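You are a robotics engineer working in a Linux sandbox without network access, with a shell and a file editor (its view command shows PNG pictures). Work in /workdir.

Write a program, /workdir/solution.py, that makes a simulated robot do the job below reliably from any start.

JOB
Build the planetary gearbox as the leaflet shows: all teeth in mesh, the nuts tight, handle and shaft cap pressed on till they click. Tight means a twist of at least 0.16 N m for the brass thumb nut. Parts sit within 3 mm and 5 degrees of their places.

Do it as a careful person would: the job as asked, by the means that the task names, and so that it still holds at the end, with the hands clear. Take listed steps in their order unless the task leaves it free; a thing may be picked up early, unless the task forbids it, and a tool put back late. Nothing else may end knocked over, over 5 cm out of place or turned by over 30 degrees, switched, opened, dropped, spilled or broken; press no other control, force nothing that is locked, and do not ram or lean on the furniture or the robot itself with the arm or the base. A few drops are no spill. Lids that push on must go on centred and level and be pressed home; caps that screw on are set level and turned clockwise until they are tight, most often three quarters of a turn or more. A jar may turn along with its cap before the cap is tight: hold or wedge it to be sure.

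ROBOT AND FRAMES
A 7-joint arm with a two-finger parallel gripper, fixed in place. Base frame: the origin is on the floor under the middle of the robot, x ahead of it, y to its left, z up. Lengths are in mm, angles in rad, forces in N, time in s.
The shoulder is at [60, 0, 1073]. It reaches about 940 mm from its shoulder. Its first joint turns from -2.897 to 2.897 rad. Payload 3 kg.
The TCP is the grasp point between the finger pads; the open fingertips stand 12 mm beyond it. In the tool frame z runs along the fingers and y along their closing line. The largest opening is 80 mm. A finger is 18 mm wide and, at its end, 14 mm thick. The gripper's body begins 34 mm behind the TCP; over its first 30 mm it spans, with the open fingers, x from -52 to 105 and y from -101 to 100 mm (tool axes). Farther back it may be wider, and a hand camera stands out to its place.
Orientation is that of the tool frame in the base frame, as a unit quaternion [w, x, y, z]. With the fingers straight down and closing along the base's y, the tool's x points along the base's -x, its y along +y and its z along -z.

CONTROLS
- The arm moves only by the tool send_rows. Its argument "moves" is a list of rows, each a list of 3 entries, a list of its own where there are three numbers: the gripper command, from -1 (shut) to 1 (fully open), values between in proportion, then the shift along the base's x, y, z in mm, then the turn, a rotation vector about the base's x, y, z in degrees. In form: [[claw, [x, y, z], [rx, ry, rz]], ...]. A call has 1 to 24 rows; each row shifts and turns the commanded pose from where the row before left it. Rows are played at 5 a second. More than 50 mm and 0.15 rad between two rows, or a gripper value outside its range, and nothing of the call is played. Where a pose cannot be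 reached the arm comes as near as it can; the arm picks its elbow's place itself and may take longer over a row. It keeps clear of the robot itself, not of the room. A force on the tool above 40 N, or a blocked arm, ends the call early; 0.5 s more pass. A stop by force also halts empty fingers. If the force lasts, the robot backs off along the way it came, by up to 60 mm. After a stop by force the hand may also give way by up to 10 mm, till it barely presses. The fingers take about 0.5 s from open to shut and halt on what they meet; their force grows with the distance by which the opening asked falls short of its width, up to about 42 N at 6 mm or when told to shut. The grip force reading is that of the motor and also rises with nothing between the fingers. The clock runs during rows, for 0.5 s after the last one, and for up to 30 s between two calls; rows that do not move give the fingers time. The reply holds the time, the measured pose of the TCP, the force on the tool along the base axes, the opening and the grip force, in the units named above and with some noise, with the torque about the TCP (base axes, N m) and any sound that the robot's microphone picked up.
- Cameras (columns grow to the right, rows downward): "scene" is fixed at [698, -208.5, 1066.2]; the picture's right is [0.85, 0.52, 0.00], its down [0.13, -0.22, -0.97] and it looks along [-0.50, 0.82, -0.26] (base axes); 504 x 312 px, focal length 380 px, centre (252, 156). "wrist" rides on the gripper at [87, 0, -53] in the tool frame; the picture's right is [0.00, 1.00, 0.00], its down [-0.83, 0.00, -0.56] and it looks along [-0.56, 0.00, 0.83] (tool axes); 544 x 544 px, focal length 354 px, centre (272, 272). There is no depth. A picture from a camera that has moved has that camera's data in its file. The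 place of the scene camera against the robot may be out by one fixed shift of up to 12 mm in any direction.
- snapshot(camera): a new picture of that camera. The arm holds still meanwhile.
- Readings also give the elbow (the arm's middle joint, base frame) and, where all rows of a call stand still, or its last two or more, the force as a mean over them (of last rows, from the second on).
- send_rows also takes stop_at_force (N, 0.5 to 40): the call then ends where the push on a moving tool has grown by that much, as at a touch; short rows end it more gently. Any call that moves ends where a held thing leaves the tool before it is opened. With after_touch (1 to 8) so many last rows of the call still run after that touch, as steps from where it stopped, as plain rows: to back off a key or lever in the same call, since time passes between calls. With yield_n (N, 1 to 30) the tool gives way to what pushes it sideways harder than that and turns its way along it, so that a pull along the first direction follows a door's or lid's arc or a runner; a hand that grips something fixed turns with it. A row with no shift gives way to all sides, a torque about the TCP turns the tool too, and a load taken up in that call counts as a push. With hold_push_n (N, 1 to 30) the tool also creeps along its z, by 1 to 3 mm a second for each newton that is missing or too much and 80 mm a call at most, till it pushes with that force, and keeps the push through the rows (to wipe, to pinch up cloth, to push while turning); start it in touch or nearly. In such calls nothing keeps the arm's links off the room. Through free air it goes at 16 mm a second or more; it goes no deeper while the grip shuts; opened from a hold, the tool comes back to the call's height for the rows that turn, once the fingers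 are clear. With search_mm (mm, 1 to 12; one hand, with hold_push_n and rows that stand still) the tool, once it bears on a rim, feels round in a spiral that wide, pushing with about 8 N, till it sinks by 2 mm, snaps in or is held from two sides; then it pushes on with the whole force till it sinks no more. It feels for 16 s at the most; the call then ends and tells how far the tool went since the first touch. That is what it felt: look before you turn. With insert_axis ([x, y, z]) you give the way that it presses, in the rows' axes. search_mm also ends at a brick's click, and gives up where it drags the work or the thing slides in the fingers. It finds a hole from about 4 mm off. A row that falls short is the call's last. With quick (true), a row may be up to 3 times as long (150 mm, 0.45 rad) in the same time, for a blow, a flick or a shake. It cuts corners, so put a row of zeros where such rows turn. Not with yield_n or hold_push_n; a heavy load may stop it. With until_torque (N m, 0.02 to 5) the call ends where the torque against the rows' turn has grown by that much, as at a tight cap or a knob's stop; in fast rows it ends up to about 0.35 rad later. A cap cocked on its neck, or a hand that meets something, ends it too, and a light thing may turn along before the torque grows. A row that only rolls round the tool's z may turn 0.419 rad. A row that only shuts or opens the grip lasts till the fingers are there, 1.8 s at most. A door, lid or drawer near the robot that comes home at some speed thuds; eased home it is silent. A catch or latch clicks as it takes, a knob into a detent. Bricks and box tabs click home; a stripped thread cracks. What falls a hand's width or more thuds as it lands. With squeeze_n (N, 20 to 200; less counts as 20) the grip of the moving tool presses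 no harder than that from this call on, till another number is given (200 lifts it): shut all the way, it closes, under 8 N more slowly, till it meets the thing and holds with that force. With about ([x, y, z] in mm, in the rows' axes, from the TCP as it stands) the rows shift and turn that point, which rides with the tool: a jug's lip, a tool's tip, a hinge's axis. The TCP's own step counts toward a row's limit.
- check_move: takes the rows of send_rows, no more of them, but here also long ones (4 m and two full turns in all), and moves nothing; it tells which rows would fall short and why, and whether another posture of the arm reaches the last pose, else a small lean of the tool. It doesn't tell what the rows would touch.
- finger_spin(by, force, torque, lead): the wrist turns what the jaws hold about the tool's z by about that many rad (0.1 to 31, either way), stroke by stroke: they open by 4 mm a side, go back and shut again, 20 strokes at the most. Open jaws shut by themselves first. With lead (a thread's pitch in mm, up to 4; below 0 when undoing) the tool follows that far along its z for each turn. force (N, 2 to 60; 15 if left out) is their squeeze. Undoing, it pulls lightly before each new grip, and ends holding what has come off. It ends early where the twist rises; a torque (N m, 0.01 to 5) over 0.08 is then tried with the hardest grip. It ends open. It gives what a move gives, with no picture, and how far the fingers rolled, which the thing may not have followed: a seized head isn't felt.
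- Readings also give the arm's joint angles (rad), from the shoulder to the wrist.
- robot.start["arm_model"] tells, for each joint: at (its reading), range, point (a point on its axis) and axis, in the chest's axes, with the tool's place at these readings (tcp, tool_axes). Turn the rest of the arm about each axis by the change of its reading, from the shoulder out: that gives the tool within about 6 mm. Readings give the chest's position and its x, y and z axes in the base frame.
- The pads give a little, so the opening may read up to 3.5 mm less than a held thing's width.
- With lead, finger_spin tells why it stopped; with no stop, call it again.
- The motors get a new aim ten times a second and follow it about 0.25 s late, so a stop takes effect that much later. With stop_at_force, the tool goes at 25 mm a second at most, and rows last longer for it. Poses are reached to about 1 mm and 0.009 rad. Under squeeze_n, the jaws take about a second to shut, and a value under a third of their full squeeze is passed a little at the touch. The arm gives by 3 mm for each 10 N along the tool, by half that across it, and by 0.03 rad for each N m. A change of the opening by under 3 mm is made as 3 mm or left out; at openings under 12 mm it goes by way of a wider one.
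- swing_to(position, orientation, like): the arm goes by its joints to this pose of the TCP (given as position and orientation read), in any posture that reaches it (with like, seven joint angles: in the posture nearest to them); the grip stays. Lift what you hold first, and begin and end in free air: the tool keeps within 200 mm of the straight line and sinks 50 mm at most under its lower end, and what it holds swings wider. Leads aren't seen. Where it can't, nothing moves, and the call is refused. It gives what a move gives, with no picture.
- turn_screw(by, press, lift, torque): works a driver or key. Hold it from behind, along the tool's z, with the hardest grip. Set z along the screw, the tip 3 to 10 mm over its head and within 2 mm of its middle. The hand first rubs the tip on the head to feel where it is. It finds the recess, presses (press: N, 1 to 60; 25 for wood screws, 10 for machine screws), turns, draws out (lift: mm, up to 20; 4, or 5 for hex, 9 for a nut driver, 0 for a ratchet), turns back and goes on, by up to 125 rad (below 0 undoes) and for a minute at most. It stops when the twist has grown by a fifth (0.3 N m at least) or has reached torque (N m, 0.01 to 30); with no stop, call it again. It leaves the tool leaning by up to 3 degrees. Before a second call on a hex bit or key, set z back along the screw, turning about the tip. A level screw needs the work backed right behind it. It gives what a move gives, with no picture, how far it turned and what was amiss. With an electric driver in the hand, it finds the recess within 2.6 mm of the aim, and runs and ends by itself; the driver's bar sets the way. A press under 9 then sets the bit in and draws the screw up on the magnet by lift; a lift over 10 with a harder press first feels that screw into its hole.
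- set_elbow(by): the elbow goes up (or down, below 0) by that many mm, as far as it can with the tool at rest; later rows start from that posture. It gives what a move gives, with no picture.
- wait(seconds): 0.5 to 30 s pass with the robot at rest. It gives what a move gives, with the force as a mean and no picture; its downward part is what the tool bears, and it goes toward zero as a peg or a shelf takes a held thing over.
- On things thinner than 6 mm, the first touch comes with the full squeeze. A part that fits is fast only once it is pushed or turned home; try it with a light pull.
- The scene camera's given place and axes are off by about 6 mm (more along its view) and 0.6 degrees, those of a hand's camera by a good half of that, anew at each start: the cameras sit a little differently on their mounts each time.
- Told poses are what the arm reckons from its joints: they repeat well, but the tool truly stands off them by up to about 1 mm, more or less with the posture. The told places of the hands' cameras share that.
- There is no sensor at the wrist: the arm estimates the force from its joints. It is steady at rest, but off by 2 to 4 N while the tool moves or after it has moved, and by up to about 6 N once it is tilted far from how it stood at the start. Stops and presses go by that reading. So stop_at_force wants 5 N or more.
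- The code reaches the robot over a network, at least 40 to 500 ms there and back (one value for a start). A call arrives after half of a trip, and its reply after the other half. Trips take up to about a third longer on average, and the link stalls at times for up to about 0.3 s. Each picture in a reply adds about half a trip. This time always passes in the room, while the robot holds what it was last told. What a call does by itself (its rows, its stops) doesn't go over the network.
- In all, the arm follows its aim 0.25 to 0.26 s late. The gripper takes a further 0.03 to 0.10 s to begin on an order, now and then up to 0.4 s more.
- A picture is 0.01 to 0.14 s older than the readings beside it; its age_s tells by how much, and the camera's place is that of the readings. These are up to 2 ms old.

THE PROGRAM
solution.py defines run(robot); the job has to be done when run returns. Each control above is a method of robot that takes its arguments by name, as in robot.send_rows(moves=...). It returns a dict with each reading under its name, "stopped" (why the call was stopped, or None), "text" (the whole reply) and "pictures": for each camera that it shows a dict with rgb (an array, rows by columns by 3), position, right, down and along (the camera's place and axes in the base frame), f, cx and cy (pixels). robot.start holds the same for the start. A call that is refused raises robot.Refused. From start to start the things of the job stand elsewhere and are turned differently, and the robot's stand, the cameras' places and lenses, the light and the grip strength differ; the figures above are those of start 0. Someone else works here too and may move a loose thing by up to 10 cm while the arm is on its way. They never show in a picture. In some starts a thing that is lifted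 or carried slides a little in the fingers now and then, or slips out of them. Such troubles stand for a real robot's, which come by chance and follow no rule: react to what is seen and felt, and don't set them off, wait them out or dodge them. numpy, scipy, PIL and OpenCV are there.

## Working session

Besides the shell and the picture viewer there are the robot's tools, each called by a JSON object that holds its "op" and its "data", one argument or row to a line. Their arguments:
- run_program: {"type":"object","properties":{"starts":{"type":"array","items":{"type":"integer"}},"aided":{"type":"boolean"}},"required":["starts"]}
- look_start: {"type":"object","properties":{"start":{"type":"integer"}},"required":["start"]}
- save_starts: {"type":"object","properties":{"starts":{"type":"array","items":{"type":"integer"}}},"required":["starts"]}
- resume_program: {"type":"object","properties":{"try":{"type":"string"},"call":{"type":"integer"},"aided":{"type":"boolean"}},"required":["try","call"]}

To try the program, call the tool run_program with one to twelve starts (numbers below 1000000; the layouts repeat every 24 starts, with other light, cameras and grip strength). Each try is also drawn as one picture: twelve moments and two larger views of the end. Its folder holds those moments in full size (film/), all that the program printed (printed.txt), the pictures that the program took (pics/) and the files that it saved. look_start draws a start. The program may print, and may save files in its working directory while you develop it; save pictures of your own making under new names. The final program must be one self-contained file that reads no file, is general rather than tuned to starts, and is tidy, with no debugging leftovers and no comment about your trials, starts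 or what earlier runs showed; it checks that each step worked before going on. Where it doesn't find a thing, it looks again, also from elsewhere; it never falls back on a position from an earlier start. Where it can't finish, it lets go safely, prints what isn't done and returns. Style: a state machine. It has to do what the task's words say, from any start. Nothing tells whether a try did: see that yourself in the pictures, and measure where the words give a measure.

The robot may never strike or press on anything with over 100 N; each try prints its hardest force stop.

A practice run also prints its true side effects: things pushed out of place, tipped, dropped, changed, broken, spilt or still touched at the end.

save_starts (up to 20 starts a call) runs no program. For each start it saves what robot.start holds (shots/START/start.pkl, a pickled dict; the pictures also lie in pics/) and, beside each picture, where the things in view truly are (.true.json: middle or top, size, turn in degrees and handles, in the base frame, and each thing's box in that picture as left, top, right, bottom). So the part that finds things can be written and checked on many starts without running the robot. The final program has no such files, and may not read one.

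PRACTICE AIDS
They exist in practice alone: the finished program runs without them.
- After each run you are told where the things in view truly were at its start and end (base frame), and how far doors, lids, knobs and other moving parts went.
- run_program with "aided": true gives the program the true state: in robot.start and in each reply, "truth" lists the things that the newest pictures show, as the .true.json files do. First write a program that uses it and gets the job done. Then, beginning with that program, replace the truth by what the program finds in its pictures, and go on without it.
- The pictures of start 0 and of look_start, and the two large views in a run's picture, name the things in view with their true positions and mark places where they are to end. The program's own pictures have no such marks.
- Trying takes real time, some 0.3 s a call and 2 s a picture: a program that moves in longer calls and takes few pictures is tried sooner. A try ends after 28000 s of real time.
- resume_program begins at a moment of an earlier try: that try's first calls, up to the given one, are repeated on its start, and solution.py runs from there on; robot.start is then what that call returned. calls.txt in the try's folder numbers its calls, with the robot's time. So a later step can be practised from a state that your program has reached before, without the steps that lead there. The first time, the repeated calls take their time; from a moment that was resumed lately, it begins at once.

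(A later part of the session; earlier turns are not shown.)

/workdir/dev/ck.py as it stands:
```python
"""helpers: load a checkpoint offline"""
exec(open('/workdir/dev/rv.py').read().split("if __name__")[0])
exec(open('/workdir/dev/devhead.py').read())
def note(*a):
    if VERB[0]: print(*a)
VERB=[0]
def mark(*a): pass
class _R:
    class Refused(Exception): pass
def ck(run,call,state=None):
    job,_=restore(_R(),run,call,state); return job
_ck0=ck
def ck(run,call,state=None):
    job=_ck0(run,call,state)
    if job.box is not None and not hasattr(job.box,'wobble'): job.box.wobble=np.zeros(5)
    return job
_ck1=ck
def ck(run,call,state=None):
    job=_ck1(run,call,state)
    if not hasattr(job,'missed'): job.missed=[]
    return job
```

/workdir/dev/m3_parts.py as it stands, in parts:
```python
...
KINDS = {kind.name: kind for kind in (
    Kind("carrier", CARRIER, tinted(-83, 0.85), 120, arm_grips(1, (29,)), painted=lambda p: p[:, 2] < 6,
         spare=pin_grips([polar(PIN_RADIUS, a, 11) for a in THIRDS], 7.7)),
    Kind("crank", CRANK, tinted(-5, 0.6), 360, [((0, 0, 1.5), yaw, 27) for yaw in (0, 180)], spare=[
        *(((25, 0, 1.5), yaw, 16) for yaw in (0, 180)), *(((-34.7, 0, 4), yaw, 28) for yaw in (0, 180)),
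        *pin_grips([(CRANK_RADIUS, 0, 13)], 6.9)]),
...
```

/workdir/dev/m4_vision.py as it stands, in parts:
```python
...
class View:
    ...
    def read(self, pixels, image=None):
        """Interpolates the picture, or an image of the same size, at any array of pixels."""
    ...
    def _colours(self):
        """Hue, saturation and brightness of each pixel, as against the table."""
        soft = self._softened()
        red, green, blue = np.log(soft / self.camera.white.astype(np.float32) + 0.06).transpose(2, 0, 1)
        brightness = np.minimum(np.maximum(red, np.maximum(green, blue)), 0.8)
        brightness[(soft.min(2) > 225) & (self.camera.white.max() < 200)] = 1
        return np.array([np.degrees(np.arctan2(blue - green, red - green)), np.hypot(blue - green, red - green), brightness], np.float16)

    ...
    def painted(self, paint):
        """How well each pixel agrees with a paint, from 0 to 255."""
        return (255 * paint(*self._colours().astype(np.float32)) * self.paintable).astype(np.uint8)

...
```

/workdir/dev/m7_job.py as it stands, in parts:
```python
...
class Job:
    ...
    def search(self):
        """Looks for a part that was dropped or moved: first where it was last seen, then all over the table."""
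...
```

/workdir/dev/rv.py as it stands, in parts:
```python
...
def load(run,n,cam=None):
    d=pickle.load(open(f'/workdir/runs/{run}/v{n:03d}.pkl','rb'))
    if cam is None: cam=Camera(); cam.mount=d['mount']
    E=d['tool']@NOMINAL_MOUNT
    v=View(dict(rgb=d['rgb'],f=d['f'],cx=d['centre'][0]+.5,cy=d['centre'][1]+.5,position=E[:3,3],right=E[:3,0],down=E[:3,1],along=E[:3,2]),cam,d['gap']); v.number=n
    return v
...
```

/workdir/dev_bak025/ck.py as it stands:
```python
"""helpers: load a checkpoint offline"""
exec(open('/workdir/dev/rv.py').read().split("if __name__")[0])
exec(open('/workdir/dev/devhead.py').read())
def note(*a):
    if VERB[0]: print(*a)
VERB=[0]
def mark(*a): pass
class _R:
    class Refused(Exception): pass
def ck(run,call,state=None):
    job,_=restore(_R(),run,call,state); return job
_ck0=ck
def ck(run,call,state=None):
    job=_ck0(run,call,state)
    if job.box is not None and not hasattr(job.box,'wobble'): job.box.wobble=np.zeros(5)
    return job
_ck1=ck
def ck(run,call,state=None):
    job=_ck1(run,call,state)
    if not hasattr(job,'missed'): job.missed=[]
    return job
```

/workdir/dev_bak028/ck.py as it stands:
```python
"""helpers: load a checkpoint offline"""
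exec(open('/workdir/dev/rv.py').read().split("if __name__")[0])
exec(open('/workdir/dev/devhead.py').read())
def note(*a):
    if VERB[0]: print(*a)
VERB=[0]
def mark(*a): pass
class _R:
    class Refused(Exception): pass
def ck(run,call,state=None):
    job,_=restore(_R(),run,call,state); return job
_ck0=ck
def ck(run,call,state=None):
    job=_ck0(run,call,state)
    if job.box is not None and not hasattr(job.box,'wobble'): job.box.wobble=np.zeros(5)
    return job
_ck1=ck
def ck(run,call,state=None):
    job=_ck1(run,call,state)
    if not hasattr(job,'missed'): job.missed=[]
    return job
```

```bash
cd /workdir; cat /tmp/m.py; cat dev/rv.py; python /tmp/m.py 029_start78:115 029_start78:119 029_start78:120 029_start83:147 029_start83:148 029_start83:149
```

```text
exec(open('/workdir/dev/rv.py').read().split("if __name__")[0])
items=[a.split(':') for a in sys.argv[1:]]
ims=[]
for r,n in items:
    im=panel(r if '_' in r else '027_start'+r,int(n),400,272,False); cv2.putText(im,r,(300,16),0,.55,(255,255,0),2); ims.append(im)
mont(ims,3 if len(ims)<10 else 4)
"""rv.py RUN tag... : montage of marks (e.g. 017_hover) or plain views (17)"""
exec(open('/workdir/dev/core.py').read())
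def load(run,n,cam=None):
    d=pickle.load(open(f'/workdir/runs/{run}/v{n:03d}.pkl','rb'))
    if cam is None: cam=Camera(); cam.mount=d['mount']
    E=d['tool']@NOMINAL_MOUNT
    v=View(dict(rgb=d['rgb'],f=d['f'],cx=d['centre'][0]+.5,cy=d['centre'][1]+.5,position=E[:3,3],right=E[:3,0],down=E[:3,1],along=E[:3,2]),cam,d['gap']); v.number=n
    return v
def marks(run,n):
    return [(f.split('_')[-1][:-4],)+pickle.load(open(f,'rb')) for f in sorted(glob.glob(f'/workdir/runs/{run}/m{n:03d}_*.pkl'))]
def panel(run,n,size=440,half=None,dots=True):
    v=load(run,n); ms=marks(run,n); pts=[];cols=[];centre=np.array([272,272.]);h=272
    if ms:
        _,_,mount,bodies=ms[-1]; v.camera.mount=mount; bodies=[(globals()[k],p) for k,p in bodies]
        for i,(S,P) in enumerate(bodies):
            if not dots: break
            o=Outline.of(v,S,P,bodies[:i]+bodies[i+1:],reach=3,most=260 if S.radius<30 else 500)
            if len(o.start): m,t=o.match(0*o.start[:,0],.8); pts+=list(o.start); cols+=[(0,255,0) if a>.25 else (255,0,255) for a in t]
        S,P=bodies[-1]; centre=v.project(apply(P,S.middle)); h=half or np.clip(S.radius*7+40,110,272)
        if h>=272: centre=np.array([272,272.])
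    im=draw(v,np.array(pts+[[-99,-99]]),size,half=h,centre=centre,cols=cols+[(0,0,0)])
    cv2.putText(im,f'{n} '+(ms[-1][0] if ms else ''),(4,16),0,.55,(255,255,255),2); return im
if __name__=='__main__':
    run=sys.argv[1]; a=sys.argv[2:]; dots='-n' not in a; half=272 if '-w' in a else None
    ns=[int(x) for x in a if x[0]!='-']
    k=3 if len(ns) in(1,2,3,5,6,9) else 4
    mont([panel(run,n,440 if k==3 else 330,half,dots) for n in ns],min(k,len(ns)))
```

View /workdir/pics/a.png

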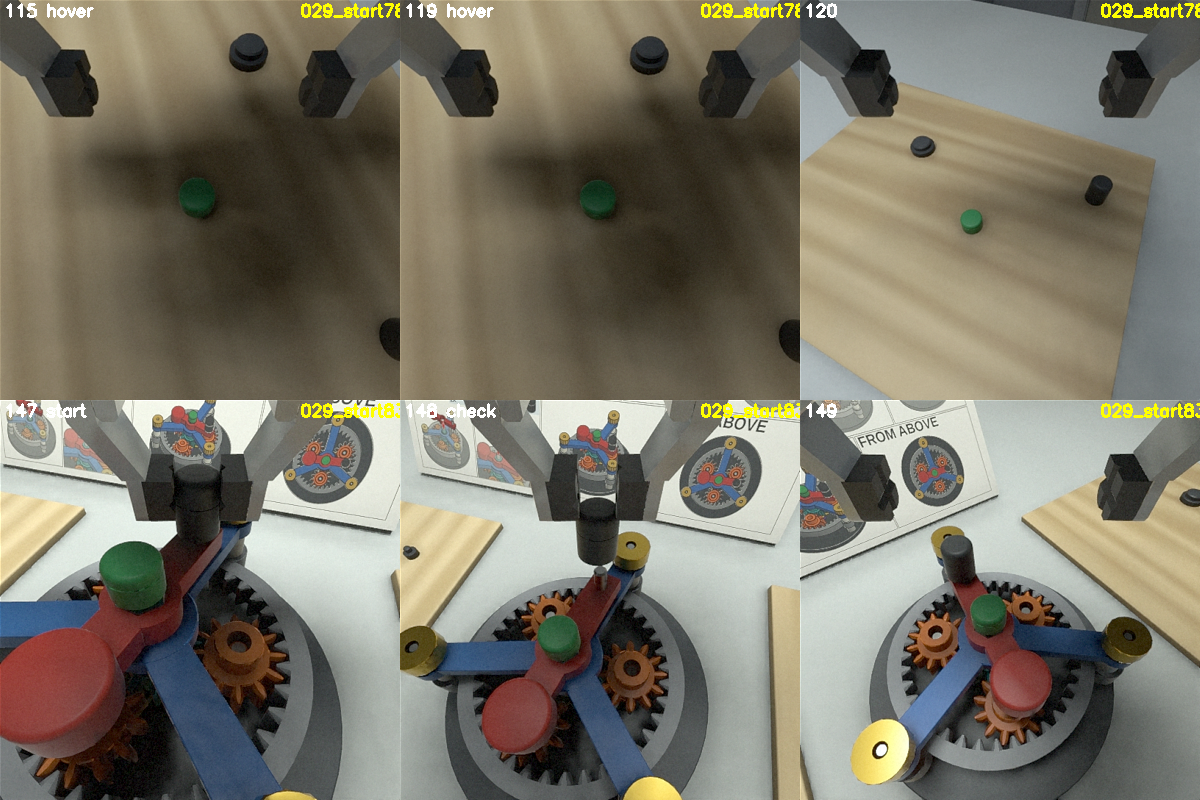

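```bash
cd /workdir; python dev/lg.py 029_start83 691 699 -v | cut -c1-200 | grep -v "^BOX"; python dev/lg.py 029_start77 91 215 | cut -c1-170 | grep -v "^BOX\|hold_push" | head -120; python /tmp/m.py 029_start73:94 029_start73:95 029_start73:96 029_start73:100 029_start73:101 029_start73:102
```

```text
===== start handle 1138.1 call 691
{'stop_at_force': 8} t1139.3 p[434.4, 606.4, 846.3] F[1.2, -0.6, -0.1] gap16.2 q7 -0.02 
{'hold_push_n': 9, } t1141.0 p[435.4, 607.5, 834.5] F[1.4, 0.5, 6.6] gap16.5 q7 -0.02 
{'hold_push_n': 4, } t1143.2 p[435.3, 607.2, 834.6] F[1.9, 1.2, 3.6] gap16.5 q7 -0.02 
VIEW 147
HELD [ 0.03 -0.39 0.48 0.51 5.11 -0. ] 0.37
SLID 0.7 [ 1.16 -0.22 0.06 0.47 6.16 0.02] 0.40
SLID 8.4 [-0.43 0.16 0.87 -0.47 5.7 -0.02] 0.42
STARTED [1.25 0.77 2.35]
{} t1145.5 p[435.4, 607.3, 834.7] F[1.4, 1.1, -0.6] gap28.5 q7 -0.02 
{} t1146.9 p[434.4, 606.5, 848.8] F[1.1, 1.4, -0.6] gap28.5 q7 -0.02 
===== press handle 1146.9 call 697
{} t1147.8 p[436.3, 609.1, 876.9] F[1.7, 0.5, 0.1] gap14.0 q7 -0.04 
VIEW 148
ON SEAT [ 0.5 -0.23 2.98 1.44 -0.42 -0. ] 0.19
===== choose bearing 177.3 call 91
PLAN bearing 13 ((4.4), array([745.31, 90.51, 763.88, 4.3 , -0.02, 0.19]))
PLAN bearing 13 ((4.5), array([671.05, 83.91, 763.74, -7.12, 0.06, 0.2 ]))
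PLAN bearing 13 ((4.4), array([707.02, 87.38, 764.13, 5.53, 0.06, 0.21]))
===== approach bearing 177.3 call 91
VIEW 28
RESIGHT [-0.41 -5.12 -0.13 0.19 0.04 -0. ] 0.16 [-0.02]
SETBACK it keeps moving
===== choose bearing 187.3 call 93
PLAN bearing 13 ((4.4), array([732.77, 90.84, 763.57, 3.97, 0.16, -0.01]))
PLAN bearing 13 ((4.5), array([671.05, 83.91, 763.74, -7.12, 0.06, 0.2 ]))
PLAN bearing 13 ((4.7), array([707.02, 87.38, 764.13, 20.53, 0.06, 0.21]))
TESTSHOVE bearing [ 49.23 732.7 755.07] 0
===== shove bearing 187.3 call 93
===== search bearing 209.0 call 98
SETBACK it cannot be found
VIEW 29
VIEW 30
VIEW 31
 seen bearing [ 25.05 680.27 760.3 ] 0.66 (array([ 24.6 , 680.77, 752.7 ]), 0, np.True_)
DETECT bearing [(array([ 24.6 , 680.77, 752.7 ]), 0)]
===== choose bearing 217.7 call 104
PLAN bearing 13 ((4.5), array([671.05, 83.91, 763.74, -7.12, 0.06, 0.2 ]))
PLAN bearing 13 ((4.4), array([707.02, 87.38, 764.13, 5.53, 0.06, 0.21]))
PLAN bearing 13 ((4.4), array([681.76, 92.97, 764.7 , 4.33, 0.11, 0.37]))
===== approach bearing 217.7 call 104
VIEW 32
RESIGHT [ 1.33 -4.6 -0.61 0.18 -0.04 -0. ] 0.12 [0.]
===== search bearing 227.5 call 106
SETBACK it cannot be found
VIEW 33
VIEW 34
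VIEW 35
 seen bearing [ 66.32 646.25 760.3 ] 0.64 (array([ 66.82, 646.27, 752.23]), 0, np.True_)
DETECT bearing [(array([ 66.82, 646.27, 752.23]), 0)]
===== choose bearing 236.6 call 112
PLAN bearing 13 ((4.5), array([671.05, 83.91, 763.74, -7.12, 0.06, 0.2 ]))
PLAN bearing 13 ((4.4), array([681.76, 92.97, 764.7 , 4.33, 0.11, 0.37]))
PLAN bearing 13 None
PLAN bearing 7 None
===== approach bearing 236.6 call 112
VIEW 36
RESIGHT [ 0.23 0.5 -0.71 0.32 0.07 -0. ] 0.67 [0.89]
VIEW 37
DOWN [ 0.12 0.48 -0.62 0.08 0.44 -0. ] 0.59 [ 24.72 681.25 752.08]
===== take bearing 260.8 call 119
===== carry bearing 263.7 call 121
===== align bearing 268.1 call 122
VIEW 38
HELD [-0.27 0. 0.75 0.75 -1.06 -0. ] 0.51
SLID 0.7 [-1.07 -0.05 1.27 1.08 -1.81 -0. ] 0.54
SLID 8.4 [-2.81 -0.11 2.34 0.99 -2.85 -0. ] 0.58
OFFSET [-0.1 -3.41 65.77 -0.07 -1.02 79.54] drop 0.0
===== align bearing 275.9 call 126
VIEW 39
HELD [ 0.15 -0.04 0.19 0.49 0.12 -0. ] 0.76
OFFSET [-0.02 -0.44 25.94 -0.04 1.27 0.18] drop 0.0
AIMED [ 0.28 -0.94 19.64 0.35 -0.17 0.18]
===== start bearing 280.6 call 131
VIEW 40
HELD [ 0.18 -0.05 0.14 0.42 0.21 -0. ] 0.75
STARTED [ 0.17 12.05 0.42]
===== press bearing 296.2 call 140
VIEW 41
ON SEAT [-2.07 -0.05 13.05 -0.25 1.18 0. ] 0.72
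PRESSED 2.46 False
PRESSED -0.43 False
===== retreat bearing 314.9 call 150
===== check bearing 318.1 call 152
VIEW 42
ON SEAT [-0.07 0.25 -0.43 0.96 0.93 0. ] 0.70
===== choose bearing 318.1 call 153
PLAN bearing 13 ((4.1), array([671.05, 83.91, 763.74, -7.12, 0.06, 0.2 ]))
PLAN bearing 13 None
PLAN bearing 7 None
===== approach bearing 318.1 call 153
VIEW 43
RESIGHT [-2.84 -5.41 0.02 0.19 -0.06 -0. ] 0.14 [0.]
===== search bearing 331.3 call 155
SETBACK it cannot be found
VIEW 44
VIEW 45
VIEW 46
 seen bearing [107.24 609.23 760.3 ] 0.65 (array([107.99, 609.8 , 752.04]), 0, np.True_)
DETECT bearing [(array([107.99, 609.8 , 752.04]), 0)]
===== choose bearing 340.7 call 161
PLAN bearing 13 None
PLAN bearing 7 None
PLAN bearing 13 ((11.0), array([611.71, 85.5 , 764.04, -0.28, 0.02, 0.07]))
===== approach bearing 340.7 call 161
VIEW 47
RESIGHT [-0.32 0.21 -0.73 0.05 0.07 -0. ] 0.57 [0.94]
VIEW 48
DOWN [ 0.09 0.04 0.04 0.45 -0.34 0. ] 0.58 [108.07 609.85 752.08]
===== take bearing 364.2 call 168
===== carry bearing 367.1 call 170
===== align bearing 372.1 call 171
VIEW 49
HELD [-0.25 -0.04 0.21 0.1 -0.51 -0. ] 0.47
SLID 0.7 [-1.54 -0.04 0.98 0.29 -1.33 -0. ] 0.52
PINS [0] {0: 35, 120: -29, 240: -31}
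OFFSET [ 1.1 -0.75 64.93 1.2 -1.76 -79.73] drop 0.0
===== align bearing 379.8 call 175
VIEW 50
HELD [ 0.36 -0.06 -0.42 0.07 1.79 0. ] 0.72
PINS [0] {0: 55, 120: -62, 240: -50}
OFFSET [-0.85 0.69 25.84 -1.86 0.5 0.19] drop 0.0
AIMED [-0.05 0.19 20.74 -0.08 0.34 0.03]
===== start bearing 383.7 call 179
VIEW 51
HELD [ 0.39 -0.03 -0.75 -0.16 0.73 0. ] 0.71
STARTED [ 1.06 11.44 1.47]
===== press bearing 399.2 call 188
VIEW 52
ON SEAT [ 0.11 0.11 12.56 0.61 -0.26 0. ] 0.69
PRESSED 1.13 False
PRESSED -0.86 False
===== retreat bearing 417.9 call 198
===== check bearing 421.1 call 200
VIEW 53
```

View /workdir/pics/a.png

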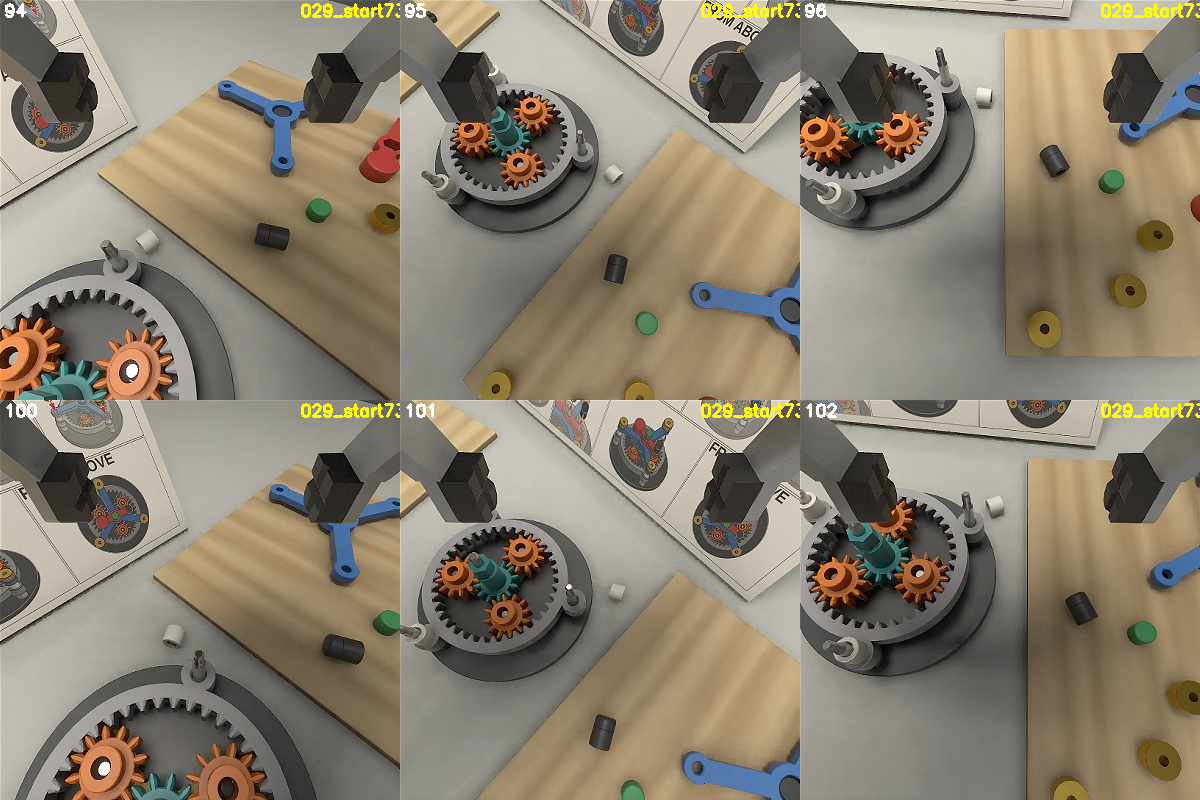

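```bash
cd /workdir; nproc; python dev/lg.py 029_start77 34 76 -v | cut -c1-150 | grep -v "^BOX" | grep -v "^{} " | head -50;  python dev/lg.py 029_start77 63 69 -v | cut -c1-150 | head -14; grep -n "DETECT" runs/029_start77/log.txt | head -12 | cut -c1-220; python /tmp/m.py 029_start77:18 029_start77:19 029_start77:21 029_start77:22 029_start77:23 029_start77:24; cat runs/029_start77/printed.txt | tail -5; ls runs/029_start77 | grep -v pkl
```

```text
2
===== choose collar 50.7 call 34
PLAN collar 13 ((29.1), array([711.75, 77.68, 761.77, 27.12, 0.09, 0.12]))
===== approach collar 50.7 call 34
VIEW 17
RESIGHT [ 0.18 0.2 -0.27 0.07 0.11 -0. ] 0.76 [0.66]
{'stop_at_force': 8} t79.9 p[212.2, 694.9, 766.7] F[-0.7, -0.9, 0.5] gap35.1 q7 -0.29 
VIEW 18
DOWN [-0.02 0.12 -0.17 0.16 0.5 -0. ] 0.61 [211.84 695.45 748.1 ]
{'stop_at_force': 8} t81.9 p[212.1, 695.5, 761.4] F[-0.1, -1.0, 0.3] gap35.1 q7 -0.29 
===== take collar 81.9 call 41
===== carry collar 84.8 call 43
===== align collar 88.6 call 44
VIEW 19
HELD [-0.28 -0.07 0.35 0.23 -0.78 0. ] 0.55
SLID 0.7 [-1.69 -0.12 1.24 0.57 -1.36 0. ] 0.62
OFFSET [ 0.42 1.23 79.64 0.61 -1.57 -0.09] drop 27.43
AIMED [-0.08 0.33 76.74 -0.23 0.07 0.01]
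===== lower collar 92.5 call 48
{'stop_at_force': 8} t94.8 p[400.2, 561.0, 835.4] F[0.1, -0.6, 0.0] gap20.3 q7 0.17 stopped in row 6: the force on the tool changed by as much as was 
{'stop_at_force': 12} t98.4 p[400.1, 561.1, 797.2] F[1.7, 4.4, 0.2] gap20.3 q7 0.17 
{'stop_at_force': 12} t101.7 p[400.3, 560.9, 798.1] F[2.4, 8.5, 2.4] gap20.3 q7 0.18 
{'stop_at_force': 12} t104.9 p[400.2, 560.6, 797.4] F[0.9, 9.4, 3.1] gap20.3 q7 0.18 
{'stop_at_force': 12} t108.1 p[400.3, 560.2, 795.7] F[0.9, 5.2, 2.2] gap20.3 q7 0.18 
===== release collar 108.1 call 59
===== retreat collar 109.7 call 60
===== check collar 113.0 call 62
VIEW 20
ON SEAT [ 0.3 -0.13 -0.89 -0.52 0.7 0. ] 0.67
===== choose carrier 113.0 call 63
PLAN carrier 13 ((11.7), array([783.93, 72.42, 767.65, -27.57, -0.08, -0.12]))
TESTSHOVE carrier [276.19 726.87 766.32] 0
===== shove carrier 113.0 call 63
{'stop_at_force': 8} t123.7 p[289.4, 774.9, 773.0] F[-0.2, -2.8, 0.1] gap0.0 q7 0.13 
{'stop_at_force': 10} t129.3 p[277.9, 729.4, 773.4] F[-0.5, 0.1, 0.8] gap0.0 q7 0.17 
{'stop_at_force': 10} t131.3 p[275.0, 717.6, 773.1] F[0.4, -1.0, 0.4] gap0.0 q7 0.19 
===== search carrier 133.0 call 68
SETBACK it cannot be found
VIEW 21
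VIEW 22
VIEW 23
 seen carrier [268.12 695.54 760.3 ] 0.67 (array([268.96, 697.06, 754.44]), 0, np.True_)
DETECT carrier [(array([268.96, 697.06, 754.44]), 0)]
===== choose carrier 142.5 call 74
PLAN carrier 13 ((11.4), array([742.9 , 71.39, 767.5 , -57.32, 0.02, -0.25]))
===== approach carrier 142.5 call 74
VIEW 24
RESIGHT [-0.27 0.18 0.12 -0.32 -0.1 -0.09] 0.69 [0.9]
{'stop_at_force': 8} t154.0 p[296.8, 703.8, 772.1] F[0.3, -2.2, -0.1] gap28.9 q7 1.02 
VIEW 25
DOWN [-0.23 0.2 0.29 -0.34 -0.12 -0.11] 0.63 [268.73 697.27 754.73]
===== choose carrier 113.0 call 63
PLAN carrier 13 ((11.7), array([783.93, 72.42, 767.65, -27.57, -0.08, -0.12]))
TESTSHOVE carrier [276.19 726.87 766.32] 0
===== shove carrier 113.0 call 63
{} t120.5 p[287.7, 774.0, 818.5] F[1.0, -2.9, 0.3] gap0.0 q7 0.13 
{'stop_at_force': 8} t123.7 p[289.4, 774.9, 773.0] F[-0.2, -2.8, 0.1] gap0.0 q7 0.13 
{'stop_at_force': 10} t129.3 p[277.9, 729.4, 773.4] F[-0.5, 0.1, 0.8] gap0.0 q7 0.17 
{'stop_at_force': 10} t131.3 p[275.0, 717.6, 773.1] F[0.4, -1.0, 0.4] gap0.0 q7 0.19 
{} t133.0 p[275.6, 717.4, 818.2] F[-0.3, -1.1, -1.1] gap0.0 q7 0.17 
===== search carrier 133.0 call 68
SETBACK it cannot be found
{} t135.7 p[254.1, 639.3, 890.5] F[0.9, -1.1, 0.5] gap80.0 q7 0.92 
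VIEW 21
{} t139.8 p[251.8, 630.4, 929.8] F[-0.1, -0.8, 0.3] gap80.0 q7 -0.48 
56:DETECT carrier [(array([276.21, 726.89, 754.57]), 0)]
58:DETECT crank [(array([545.85, 250.96, 748.44]), 0)]
60:DETECT bridge [(array([604.74, 347.8 , 754.56]), 0)]
62:DETECT ring [(array([163.27, 793.91, 748.13]), 0)]
66:DETECT planet [(array([-20.98, 759.43, 740.83]), 0), (array([ 97.74, 581.58, 749.29]), 0), (array([ 63.8 , 642.5 , 748.54]), 0)]
68:DETECT sun [(array([577.53, 486.04, 748.74]), 0)]
70:DETECT collar [(array([211.86, 695.33, 748.27]), 0)]
72:DETECT cap [(array([466.19, 385.01, 747.83]), 0)]
76:DETECT nut [(array([475.86, 264.69, 748.53]), 0), (array([501.38, 322.58, 748.61]), 0), (array([533.1 , 202.99, 748.63]), 0)]
80:DETECT bearing [(array([ 53.37, 745.24, 751.88]), 0), (array([131.23, 667.22, 751.74]), 0), (array([ 92.31, 706.24, 752.13]), 0)]
84:DETECT sleeve [(array([513.66, 399.77, 747.73]), 0), (array([437.88, 416.06, 747.91]), 0), (array([474.95, 207.32, 747.89]), 0)]
86:DETECT handle [(array([377.65, 370.58, 757.39]), 90)]
Stopped: the hand cannot get at the bearing
Not fitted: bearing, ring, planet, planet, planet, sun, sleeve, sleeve, sleeve, bridge, nut, nut, nut, crank, cap, handle.
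calls.txt
film
film.png
log.txt
pics
printed.txt
solution.py
```

View /workdir/pics/a.png

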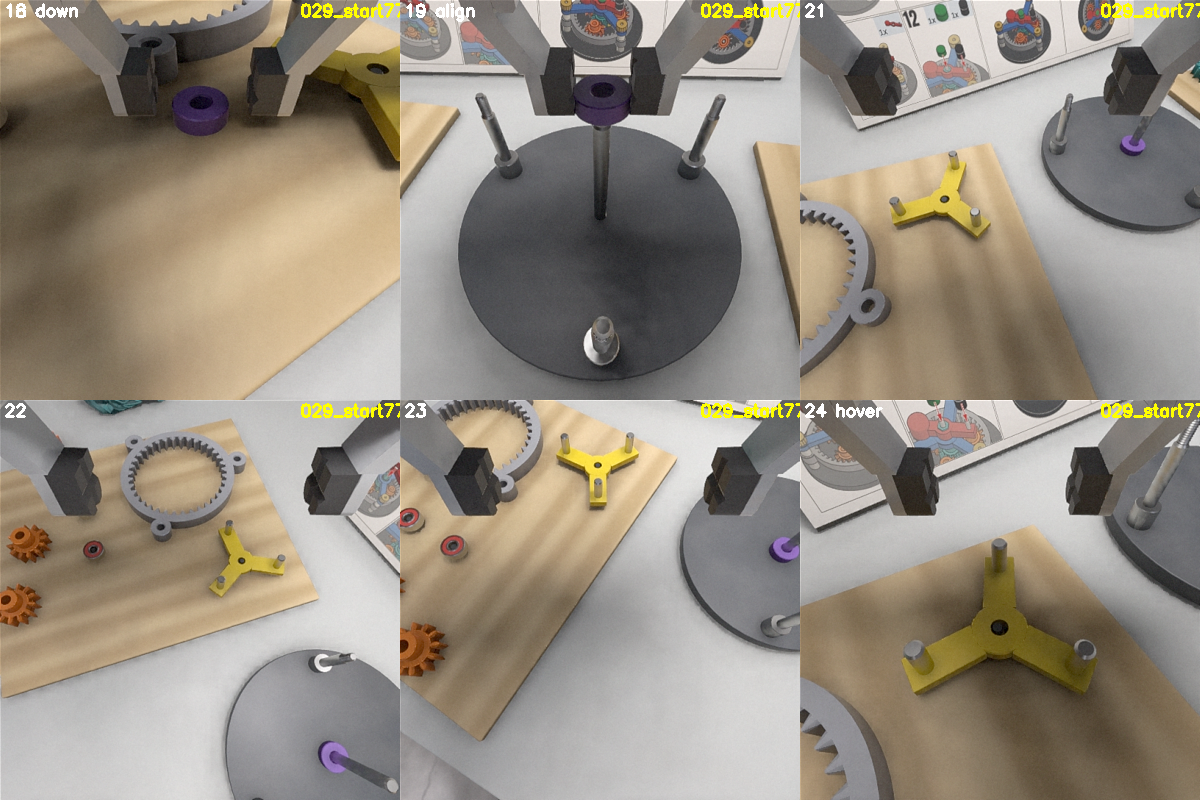

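```bash
cd /workdir
grep -n "===== lower collar" -A22 runs/029_start77/log.txt | cut -c1-260 | head -24; cat dev/x9.py; cat dev/dt.py
```

```text
125:===== lower collar 92.5 call 48
126-send_rows {'stop_at_force': 8} t94.8 p[400.2, 561.0, 835.4] F[0.1, -0.6, 0.0] T[0.11, -0.07, 0.07] gap20.3 q7 0.17 stopped in row 6: the force on the tool changed by as much as was asked; the commanded pose now lies on the row's line, as far along as the t
127-   miss [-0.17 -0.99  0.64 -0.22  0.03  0.05]
128-send_rows {'stop_at_force': 12} t98.4 p[400.1, 561.1, 797.2] F[1.7, 4.4, 0.2] T[0.15, -0.08, 0.07] gap20.3 q7 0.17 
129-   miss [-0.22 -0.93 -2.91 -0.14  0.13 -0.16]
130-send_rows {} t99.4 p[400.1, 561.2, 797.2] F[2.6, 5.9, -2.9] T[0.14, -0.1, 0.07] gap20.3 q7 0.17 
131-   miss [-0.22 -1.03 -0.91  0.02  0.08 -0.16]
132-send_rows {} t100.4 p[400.2, 560.9, 798.4] F[2.3, 8.3, -3.8] T[0.24, -0.08, 0.04] gap20.3 q7 0.17 
133-   miss [-0.54 -1.76 -1.11 -0.22  0.17 -0.32]
134-send_rows {'stop_at_force': 12} t101.7 p[400.3, 560.9, 798.1] F[2.4, 8.5, 2.4] T[0.3, -0.07, 0.04] gap20.3 q7 0.18 
135-   miss [-0.96 -2.49 -4.91 -0.4   0.15 -0.07]
136-send_rows {} t102.7 p[400.3, 560.9, 797.9] F[3.3, 10.1, -1.0] T[0.31, -0.08, 0.05] gap20.3 q7 0.18 
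137-   miss [-0.96 -2.49 -2.71 -0.4   0.15 -0.07]
138-send_rows {} t103.7 p[400.1, 560.5, 798.1] F[3.4, 9.5, -1.7] T[0.31, -0.1, 0.05] gap20.3 q7 0.18 
139-   miss [-0.28 -2.82 -1.91 -0.48  0.18  0.18]
140-send_rows {'stop_at_force': 12} t104.9 p[400.2, 560.6, 797.4] F[0.9, 9.4, 3.1] T[0.27, -0.03, 0.09] gap20.3 q7 0.18 
141-   miss [ 0.31 -3.25 -5.02 -0.16  0.17  0.16]
142-send_rows {} t105.9 p[400.2, 560.4, 797.3] F[1.5, 10.5, -0.7] T[0.26, -0.04, 0.09] gap20.3 q7 0.18 
143-   miss [ 0.31 -3.05 -2.92 -0.11  0.06  0.17]
144-send_rows {} t106.9 p[400.1, 560.2, 797.3] F[2.3, 8.2, -1.2] T[0.27, -0.03, 0.13] gap20.3 q7 0.17 
145-   miss [ 0.54 -2.3  -1.92 -0.24  0.2   0.  ]
146-send_rows {'stop_at_force': 12} t108.1 p[400.3, 560.2, 795.7] F[0.9, 5.2, 2.2] T[0.24, -0.07, 0.11] gap20.3 q7 0.18 
147-   miss [ 0.57 -1.55 -3.33 -0.38  0.33 -0.11]
import os as _os, time as _time, random as _random
NAMES=dict(collar='collar',carrier='carrier',bearing='ball bearing',ring='ring gear',planet='planet gear',sun='sun gear',sleeve='sleeve',bridge='bridge',nut='nut',crank='crank',cap='cap',handle='handle')
def truth(job,tag):
    name=job.box.step.kind.name; out=[]
    for cam in ('scene',):
        for t in job.robot.snapshot(camera=cam).get("truth") or []:
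            if name in t['name'] and 'stand' not in t['name'] and not(name=='crank' and 'handle' in t['name']): out.append((t.get('centre'),t.get('tilt')))
    note("TRUTH",tag,name,out)
class Drops(Job):
    """pick, drop on the way, recover until it is held in a way that fits, put back"""
    todo=None
    def run(self):
        self.rng=_random.Random(int(_os.getcwd().split('start')[-1]))
        return Job.run(self)
    def choose(self):
        b=self.box
        if self.todo is None:
            self.all={s.kind.name:s for s in b.steps[::-1]}
            self.todo=list(TODO); self.rng.shuffle(self.todo); return self.next_one
        b.crank.phase=-240; self.hexagon_seen=True; self.carrier_turn=lambda:0; self.freeing_turn=lambda p:0
        return Job.choose(self)
    def next_one(self):
        note("REAL",_time.time(),_time.process_time())
        while self.todo and not any(p.kind.name==self.todo[-1] for p in self.loose): self.todo.pop()
        if not self.todo: self.todo=False; return self.withdraw
        self.box.steps=[self.all[self.todo.pop()]]; self.dropped=False
        self.setbacks=self.blocked=self.misses=0; self.started=False; self.part=None
        return self.choose
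    def carry(self):
        arm=self.arm; step=self.box.step
        if self.dropped or not self.placing(self.held,self.width):
            place=self.placing(self.held,self.width)
            if not place: return self.set_down
            truth(self,"recovered"); note("RESULT ok",step.kind.name,"setbacks",self.setbacks)
            self.set_down(); return self.next_one
        self.dropped=True
        place=self.placing(self.held,self.width)
        goal=shift(0,0,94-step.height)@self.box.seat(step,place[1])@inverse(self.held)
        if self.rng.random()<0.55 and step.kind.period<=60: goal=goal@turn('y',self.rng.choice((-25,40)))
        follow=arm.follow; plan=[]
        arm.follow=lambda c:plan.extend(c) or True
        self.travel(goal); del arm.follow
        poses=[]; play=arm.play; arm.play=lambda p:poses.extend(p); arm.follow(plan); del arm.play
        ok=[k for k,p in enumerate(poses) if apart(p,self.box.foot)>self.rng.choice((70,100,100,120)) and k>=2] or [2]
        k=self.rng.choice(ok[len(ok)//3:]); poses=poses[:k+2][:24]
        steps=[difference(p,q) for q,p in zip([arm.aim]+poses,poses)]
        arm.call("send_rows",moves=[[-1 if i<k else 0.3,s[:3].tolist(),s[3:].tolist()] for i,s in enumerate(steps)]); arm.opening=52
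        arm.call("wait",seconds=2); note("TESTDROP",step.kind.name,"from foot",round(apart(arm.pose,self.box.foot))); truth(self,"dropped")
        raise Dropped
    def withdraw(self):
        if self.todo is False or self.todo is None: return Job.withdraw(self)
        truth(self,"stuck"); note("RESULT STUCK",self.box.step.kind.name); Job.withdraw(self); self.held=None
        self.todo=[n for n in self.todo if n!=self.box.step.kind.name]
        return self.next_one
TODO=['nut']*4+['planet']*3+['sleeve']*2+['bearing']*2+['sun','cap','cap','handle','collar','carrier','crank','ring','bridge']
class Timed(Job):
    def choose(self):
        note("REAL",_time.time(),_time.process_time()); return Job.choose(self)
def run(robot):
    (Drops if int(_os.getcwd().split('start')[-1])>=24 else Timed)(_Counted(robot)).run()
import sys,re
for run in sys.argv[1:]:
    print('==',run); out=''; stops=[l for l in open(f'/workdir/runs/{run}/printed.txt').read().split('\n') if l.startswith('Stopped')]
    for l in open(f'/workdir/runs/{run}/log.txt').read().split('\n'):
        if l.startswith('====='):
            w=l.split()
            if w[1]=='next_one': print(out); out=f'{w[-1]:>4}'
            elif w[1] in('search','set_down','take','make_way'): out+=' '+w[1][:4]
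        elif l.startswith('TESTDROP'): out+=' |'+l[9:].replace('from foot','@')
        elif l.startswith('TRUTH dropped'): out+=' tilt'+str(re.findall(r'\], (\S+?)\)',l))
        elif l.startswith('DROPPED') and not prev.startswith('TRUTH'): out+=' !NAT'
        elif l.startswith('SLIPPED'): out+=' !SLIP'
        elif l.startswith('RESULT'): out+=' => '+l[7:]+(' :: '+stops.pop(0)[9:] if 'STUCK' in l and stops else '')
        prev=l
    print(out)
```

```bash
cd /workdir; cat > dev/st.py <<'EOF'
"""lowest edge shares per kind of sighting"""
import sys,glob,re,collections
rows=collections.defaultdict(list)
for pat in sys.argv[1:]:
  for d in sorted(glob.glob(f'/workdir/runs/{pat}*')):
    kind=None; view=None; L=open(d+'/log.txt').read().split('\n')
    for i,l in enumerate(L):
        if l.startswith('====='): kind=l.split()[2]; state=l.split()[1]
        elif l.startswith('VIEW'): view=l.split()[1]
        for tag in ('RESIGHT','DOWN','HELD','ON SEAT','INSPECT'):
            if l.startswith(tag):
                m=re.search(r'\]\s+([\d.e-]+)(?:\s+\[\s*([-\d.]+)\s*\])?',l); s=float(m.group(1))
                if tag=='HELD':
                    for k in (1,2):
                        if L[i+k].startswith('SLID'): s=max(s,float(L[i+k].split()[-1]))
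                c=m.group(2) if tag=='RESIGHT' else ''
                if tag=='RESIGHT' and float(c)<0.25: continue
                rows[tag].append((round(s,2),kind if tag!='INSPECT' else l.split()[1],d.split('/')[-1][1:].replace('_start','/')+':'+view,c))
for tag,r in rows.items():
    r.sort(); print(tag,len(r),'median',r[len(r)//2][0]); print('   ','; '.join(' '.join(map(str,x)) for x in r[:30]))
EOF
python dev/st.py 025 029
```

```text
RESIGHT 459 median 0.65
    0.08 cap 29/98:129 0.6; 0.14 nut 29/98:116 0.36; 0.18 nut 25/50:116 0.31; 0.21 cap 29/78:127 0.76; 0.22 cap 29/78:209 0.78; 0.22 handle 29/83:157 0.45; 0.23 crank 29/98:124 0.6; 0.25 cap 29/78:123 0.78; 0.25 cap 29/78:205 0.79; 0.25 cap 29/78:213 0.75; 0.28 cap 29/78:115 0.75; 0.28 cap 29/78:166 0.76; 0.28 cap 29/78:170 0.78; 0.29 bridge 29/103:120 0.72; 0.29 cap 29/78:158 0.71; 0.29 cap 29/78:201 0.77; 0.3 cap 29/78:162 0.77; 0.3 handle 29/98:137 0.3; 0.31 cap 29/78:119 0.78; 0.32 handle 29/83:155 0.42; 0.43 cap 25/50:135 0.74; 0.43 handle 25/35:123 0.66; 0.44 handle 29/75:152 0.66; 0.47 cap 29/75:138 0.74; 0.47 handle 29/83:156 0.57; 0.48 planet 29/78:59 0.5; 0.49 planet 25/33:52 0.56; 0.49 planet 25/53:50 0.55; 0.5 planet 25/33:57 0.52; 0.5 planet 29/78:64 0.56
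DOWN 405 median 0.59
    0.33 bridge 29/103:125 ; 0.34 ring 29/83:70 ; 0.35 bearing 29/83:43 ; 0.36 handle 25/31:128 ; 0.38 nut 25/31:90 ; 0.39 planet 29/78:60 ; 0.4 planet 29/103:78 ; 0.42 planet 29/78:65 ; 0.43 planet 29/98:63 ; 0.43 planet 29/98:76 ; 0.43 ring 25/33:47 ; 0.44 planet 25/50:67 ; 0.44 planet 29/98:68 ; 0.44 sun 29/98:81 ; 0.45 bearing 29/78:47 ; 0.45 planet 25/33:53 ; 0.45 planet 25/33:58 ; 0.45 planet 25/33:63 ; 0.45 planet 25/35:51 ; 0.45 planet 25/35:56 ; 0.45 planet 29/72:54 ; 0.45 planet 29/83:79 ; 0.45 sleeve 29/78:79 ; 0.45 sleeve 29/83:97 ; 0.46 bearing 29/78:33 ; 0.46 planet 25/50:72 ; 0.46 planet 25/53:51 ; 0.46 planet 29/75:90 ; 0.46 ring 25/35:47 ; 0.46 sleeve 25/33:72 
HELD 701 median 0.63
    0.16 carrier 29/82:24 ; 0.29 planet 25/33:60 ; 0.31 planet 25/33:59 ; 0.31 planet 29/103:80 ; 0.32 handle 25/33:141 ; 0.33 planet 29/78:62 ; 0.33 planet 29/78:72 ; 0.35 bearing 25/31:38 ; 0.35 planet 29/103:79 ; 0.35 planet 29/98:70 ; 0.37 planet 25/33:55 ; 0.38 planet 29/98:78 ; 0.39 handle 25/35:128 ; 0.39 planet 25/35:53 ; 0.4 cap 25/33:128 ; 0.4 handle 25/53:129 ; 0.4 planet 25/31:57 ; 0.4 planet 25/50:74 ; 0.41 handle 29/80:151 ; 0.41 planet 25/35:58 ; 0.41 planet 29/75:75 ; 0.41 planet 29/78:67 ; 0.42 handle 25/30:123 ; 0.42 handle 25/31:133 ; 0.42 handle 29/82:142 ; 0.42 handle 29/83:147 ; 0.42 handle 29/98:145 ; 0.42 planet 25/28:57 ; 0.43 planet 25/50:64 ; 0.43 planet 29/82:71 
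ON SEAT 470 median 0.66
    0.19 handle 29/83:148 ; 0.36 planet 29/78:63 ; 0.38 sun 25/31:72 ; 0.38 sun 25/35:68 ; 0.39 sun 29/98:83 ; 0.4 sun 25/30:70 ; 0.4 sun 29/103:102 ; 0.4 sun 29/78:77 ; 0.41 sun 25/28:76 ; 0.41 sun 25/33:70 ; 0.41 sun 29/82:86 ; 0.42 planet 29/75:76 ; 0.42 sun 25/50:79 ; 0.43 planet 25/28:58 ; 0.43 planet 25/33:56 ; 0.43 planet 25/50:75 ; 0.43 planet 29/83:82 ; 0.43 planet 29/98:79 ; 0.43 sun 25/53:68 ; 0.43 sun 29/83:91 ; 0.44 planet 29/72:62 ; 0.45 planet 25/35:54 ; 0.45 planet 29/78:73 ; 0.45 planet 29/83:77 ; 0.45 planet 29/98:66 ; 0.46 planet 25/31:58 ; 0.46 planet 25/34:56 ; 0.46 sun 25/34:70 ; 0.47 bearing 29/98:34 ; 0.47 collar 25/35:20 
INSPECT 112 median 0.74
    0.52 handle 25/53:133 ; 0.57 cap 29/98:149 ; 0.57 handle 29/75:161 ; 0.58 cap 25/33:145 ; 0.61 cap 25/30:127 ; 0.61 cap 25/34:130 ; 0.61 handle 25/33:145 ; 0.61 handle 29/103:187 ; 0.62 cap 25/35:132 ; 0.62 cap 25/50:157 ; 0.62 cap 29/75:161 ; 0.63 cap 25/31:137 ; 0.63 cap 25/51:136 ; 0.63 cap 25/53:133 ; 0.63 cap 29/103:187 ; 0.64 bridge 25/53:133 ; 0.64 cap 29/72:129 ; 0.64 handle 25/28:141 ; 0.64 handle 25/31:137 ; 0.65 cap 25/28:141 ; 0.65 crank 29/98:149 ; 0.65 nut 25/53:133 ; 0.66 cap 29/80:155 ; 0.66 cap 29/82:146 ; 0.66 crank 25/33:145 ; 0.67 bridge 25/33:145 ; 0.68 crank 25/34:130 ; 0.68 crank 25/50:157 ; 0.68 crank 29/103:187 ; 0.68 handle 29/82:146 
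```

```bash
cd /workdir; for r in 48 49 99 101 102 104 106 107; do python dev/dt.py 027_start$r | grep "sleeve\|ring @\|handle" | cut -c1-150; grep -h "TRUTH dropped sleeve" runs/027_start$r/log.txt | cut -c1-170; done
cat > /tmp/e.py <<'EOF'
exec(open('/workdir/dev/ck.py').read())
from PIL import Image
run='029_start73'; job=ck(run,389,'search')
ims=[]
for n in (94,95,96):
    v=load(run,n); v.camera=job.arm.camera
    h,s,b=v._colours().astype(np.float32)
    ims.append(np.vstack([np.clip(128+b*200,0,255),np.clip(s*600,0,255),v.painted(KINDS['sleeve'].paint)]).astype(np.uint8))
print(job.arm.camera.white)
Image.fromarray(cv2.resize(np.hstack(ims),None,fx=.66,fy=.66,interpolation=cv2.INTER_AREA)).save('/workdir/pics/a.png')
EOF
python /tmp/e.py
```

```text
  64 take |bearing @ 143 tilt['0', '0', '0'] sear take => ok bearing setbacks 1
 127 take |bearing @ 81 tilt['0', '0', '0'] sear take => ok bearing setbacks 1
 358 take set_ take |handle @ 182 tilt[] sear make sear sear sear sear make sear sear make => STUCK handle :: the hand cannot get at the handle
 568 take |sleeve @ 91 tilt['0', '90', '0'] sear take => ok sleeve setbacks 1
 714 => STUCK sleeve :: the arm does not get where it should
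TRUTH dropped sleeve [([374.0, 325.0, 755.0], 0), ([290.0, 440.0, 747.0], 90), ([473.0, 373.0, 755.0], 0)]
 164 take |bearing @ 142 tilt['90', '0', '0'] sear take => ok bearing setbacks 1
 232 take |sleeve @ 75 tilt['0', '0', '90'] sear take => ok sleeve setbacks 1
 391 take |ring @ 192 tilt['1', '90'] sear take => ok ring setbacks 1
 541 take |bearing @ 117 tilt['90', '0', '0'] sear take => ok bearing setbacks 3
 619 take |sleeve @ 58 tilt['0', '0', '90'] sear sear make sear take => ok sleeve setbacks 3
 695 sear take set_ take |handle @ 46 tilt[] sear sear sear sear sear sear make sear make sear make => STUCK handle :: the hand cannot get at the hand
TRUTH dropped sleeve [([515.0, 433.0, 755.0], 0), ([460.0, 333.0, 755.0], 0), ([445.0, 485.0, 759.0], 90)]
TRUTH dropped sleeve [([484.0, 438.0, 747.0], 0), ([460.0, 333.0, 755.0], 0), ([445.0, 485.0, 759.0], 90)]
 178 sear take |sleeve @ 176 tilt['0', '0', '0'] sear take => ok sleeve setbacks 2
 282 take |ring @ 181 tilt[] sear take => ok ring setbacks 1
 376 take |sleeve @ 82 tilt[] sear make sear take => ok sleeve setbacks 3 !NAT sear take => ok sleeve setbacks 5
 469 take |bearing @ 79 tilt[] sear take => ok bearing setbacks 1
 501 take |handle @ 204 tilt[] sear take set_ sear take set_ take => ok handle setbacks 4
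 756 take |bearing @ 196 tilt[] sear take => ok bearing setbacks 1
TRUTH dropped sleeve [([599.0, 429.0, 755.0], 0), ([589.0, 461.0, 755.0], 0), ([497.0, 394.0, 755.0], 0)]
TRUTH dropped sleeve []
  34 take |ring @ 247 tilt['5', '0', '0'] sear take => ok ring setbacks 1
 156 take set_ take |handle @ 105 tilt[] sear take set_ sear take set_ take => ok handle setbacks 5
 286 take |bearing @ 86 tilt['0', '0', '0'] sear take => ok bearing setbacks 1
 318 take |sleeve @ 227 tilt['0', '180'] sear take => ok sleeve setbacks 1
 382 take |bearing @ 120 tilt['0', '0', '0'] sear take => ok bearing setbacks 1
 491 take |sleeve @ 218 tilt['0', '90', '0'] sear take => ok sleeve setbacks 1
TRUTH dropped sleeve [([439.0, 416.0, 755.0], 0), ([454.0, 279.0, 755.0], 180)]
TRUTH dropped sleeve [([439.0, 416.0, 755.0], 0), ([594.0, 375.0, 755.0], 90), ([513.0, 404.0, 755.0], 0)]
 221 take |bearing @ 116 tilt['0', '0', '38'] sear take => ok bearing setbacks 1
 318 take |ring @ 80 tilt['29', '0', '0'] sear take => ok ring setbacks 1
 383 take |sleeve @ 94 tilt['0', '90', '180'] sear sear take => ok sleeve setbacks 2
 661 take |sleeve @ 132 tilt['90', '90', '180'] sear take => ok sleeve setbacks 2
 695 take |bearing @ 70 tilt['90', '37'] sear take => ok bearing setbacks 1
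 733 take |handle @ 218 tilt[] sear take => ok handle setbacks 1
TRUTH dropped sleeve [([420.0, 273.0, 755.0], 0), ([436.0, 405.0, 747.0], 90), ([319.0, 360.0, 747.0], 180)]
TRUTH dropped sleeve [([417.0, 364.0, 747.0], 90), ([431.0, 407.0, 747.0], 90), ([319.0, 360.0, 747.0], 180)]
  97 take |sleeve @ 75 tilt['90', '0', '0'] sear take => ok sleeve setbacks 1
 166 take |bearing @ 106 tilt['0', '0'] sear take => ok bearing setbacks 1
 292 take set_ take |handle @ 129 tilt['86'] sear take set_ take => ok handle setbacks 3
 459 take |bearing @ 137 tilt['0'] sear take => ok bearing setbacks 2
 566 take |sleeve @ 74 tilt['90'] sear take set_ take => ok sleeve setbacks 2
 675 take |ring @ 146 tilt['3', '0'] sear take => ok ring setbacks 1
TRUTH dropped sleeve [([430.0, 658.0, 747.0], 90), ([458.0, 299.0, 755.0], 0), ([561.0, 411.0, 755.0], 0)]
TRUTH dropped sleeve [([384.0, 359.0, 759.0], 90)]
 189 take |ring @ 166 tilt['5', '0', '0', '0'] sear take => ok ring setbacks 1
 437 take |sleeve @ 26 tilt[] sear take => ok sleeve setbacks 1
 529 take |bearing @ 78 tilt[] sear => STUCK bearing :: no bearing was found
 602 take |sleeve @ 118 tilt[] sear take => ok sleeve setbacks 1
 743 sear take set_ sear take |handle @ 203 tilt[] sear sear take => ok handle setbacks 5
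TRUTH dropped sleeve []
TRUTH dropped sleeve []
  34 take |sleeve @ 146 tilt['0', '0', '0'] sear take => ok sleeve setbacks 1
  66 take |ring @ 152 tilt['2', '0', '0', '0'] sear take => ok ring setbacks 1
 163 take |bearing @ 199 tilt['0', '0', '0'] sear take => ok bearing setbacks 1
 257 take |sleeve @ 71 tilt['0', '90', '0'] sear take => ok sleeve setbacks 1
 352 take |bearing @ 70 tilt['0', '0', '0'] sear take => ok bearing setbacks 1
 527 take |handle @ 157 tilt[] sear take set_ sear take set_ take => ok handle setbacks 4
TRUTH dropped sleeve [([517.0, 438.0, 755.0], 0), ([518.0, 469.0, 755.0], 0), ([487.0, 440.0, 755.0], 0)]
TRUTH dropped sleeve [([518.0, 439.0, 755.0], 0), ([536.0, 531.0, 755.0], 90), ([486.0, 440.0, 755.0], 0)]
[129. 126. 117.]
```

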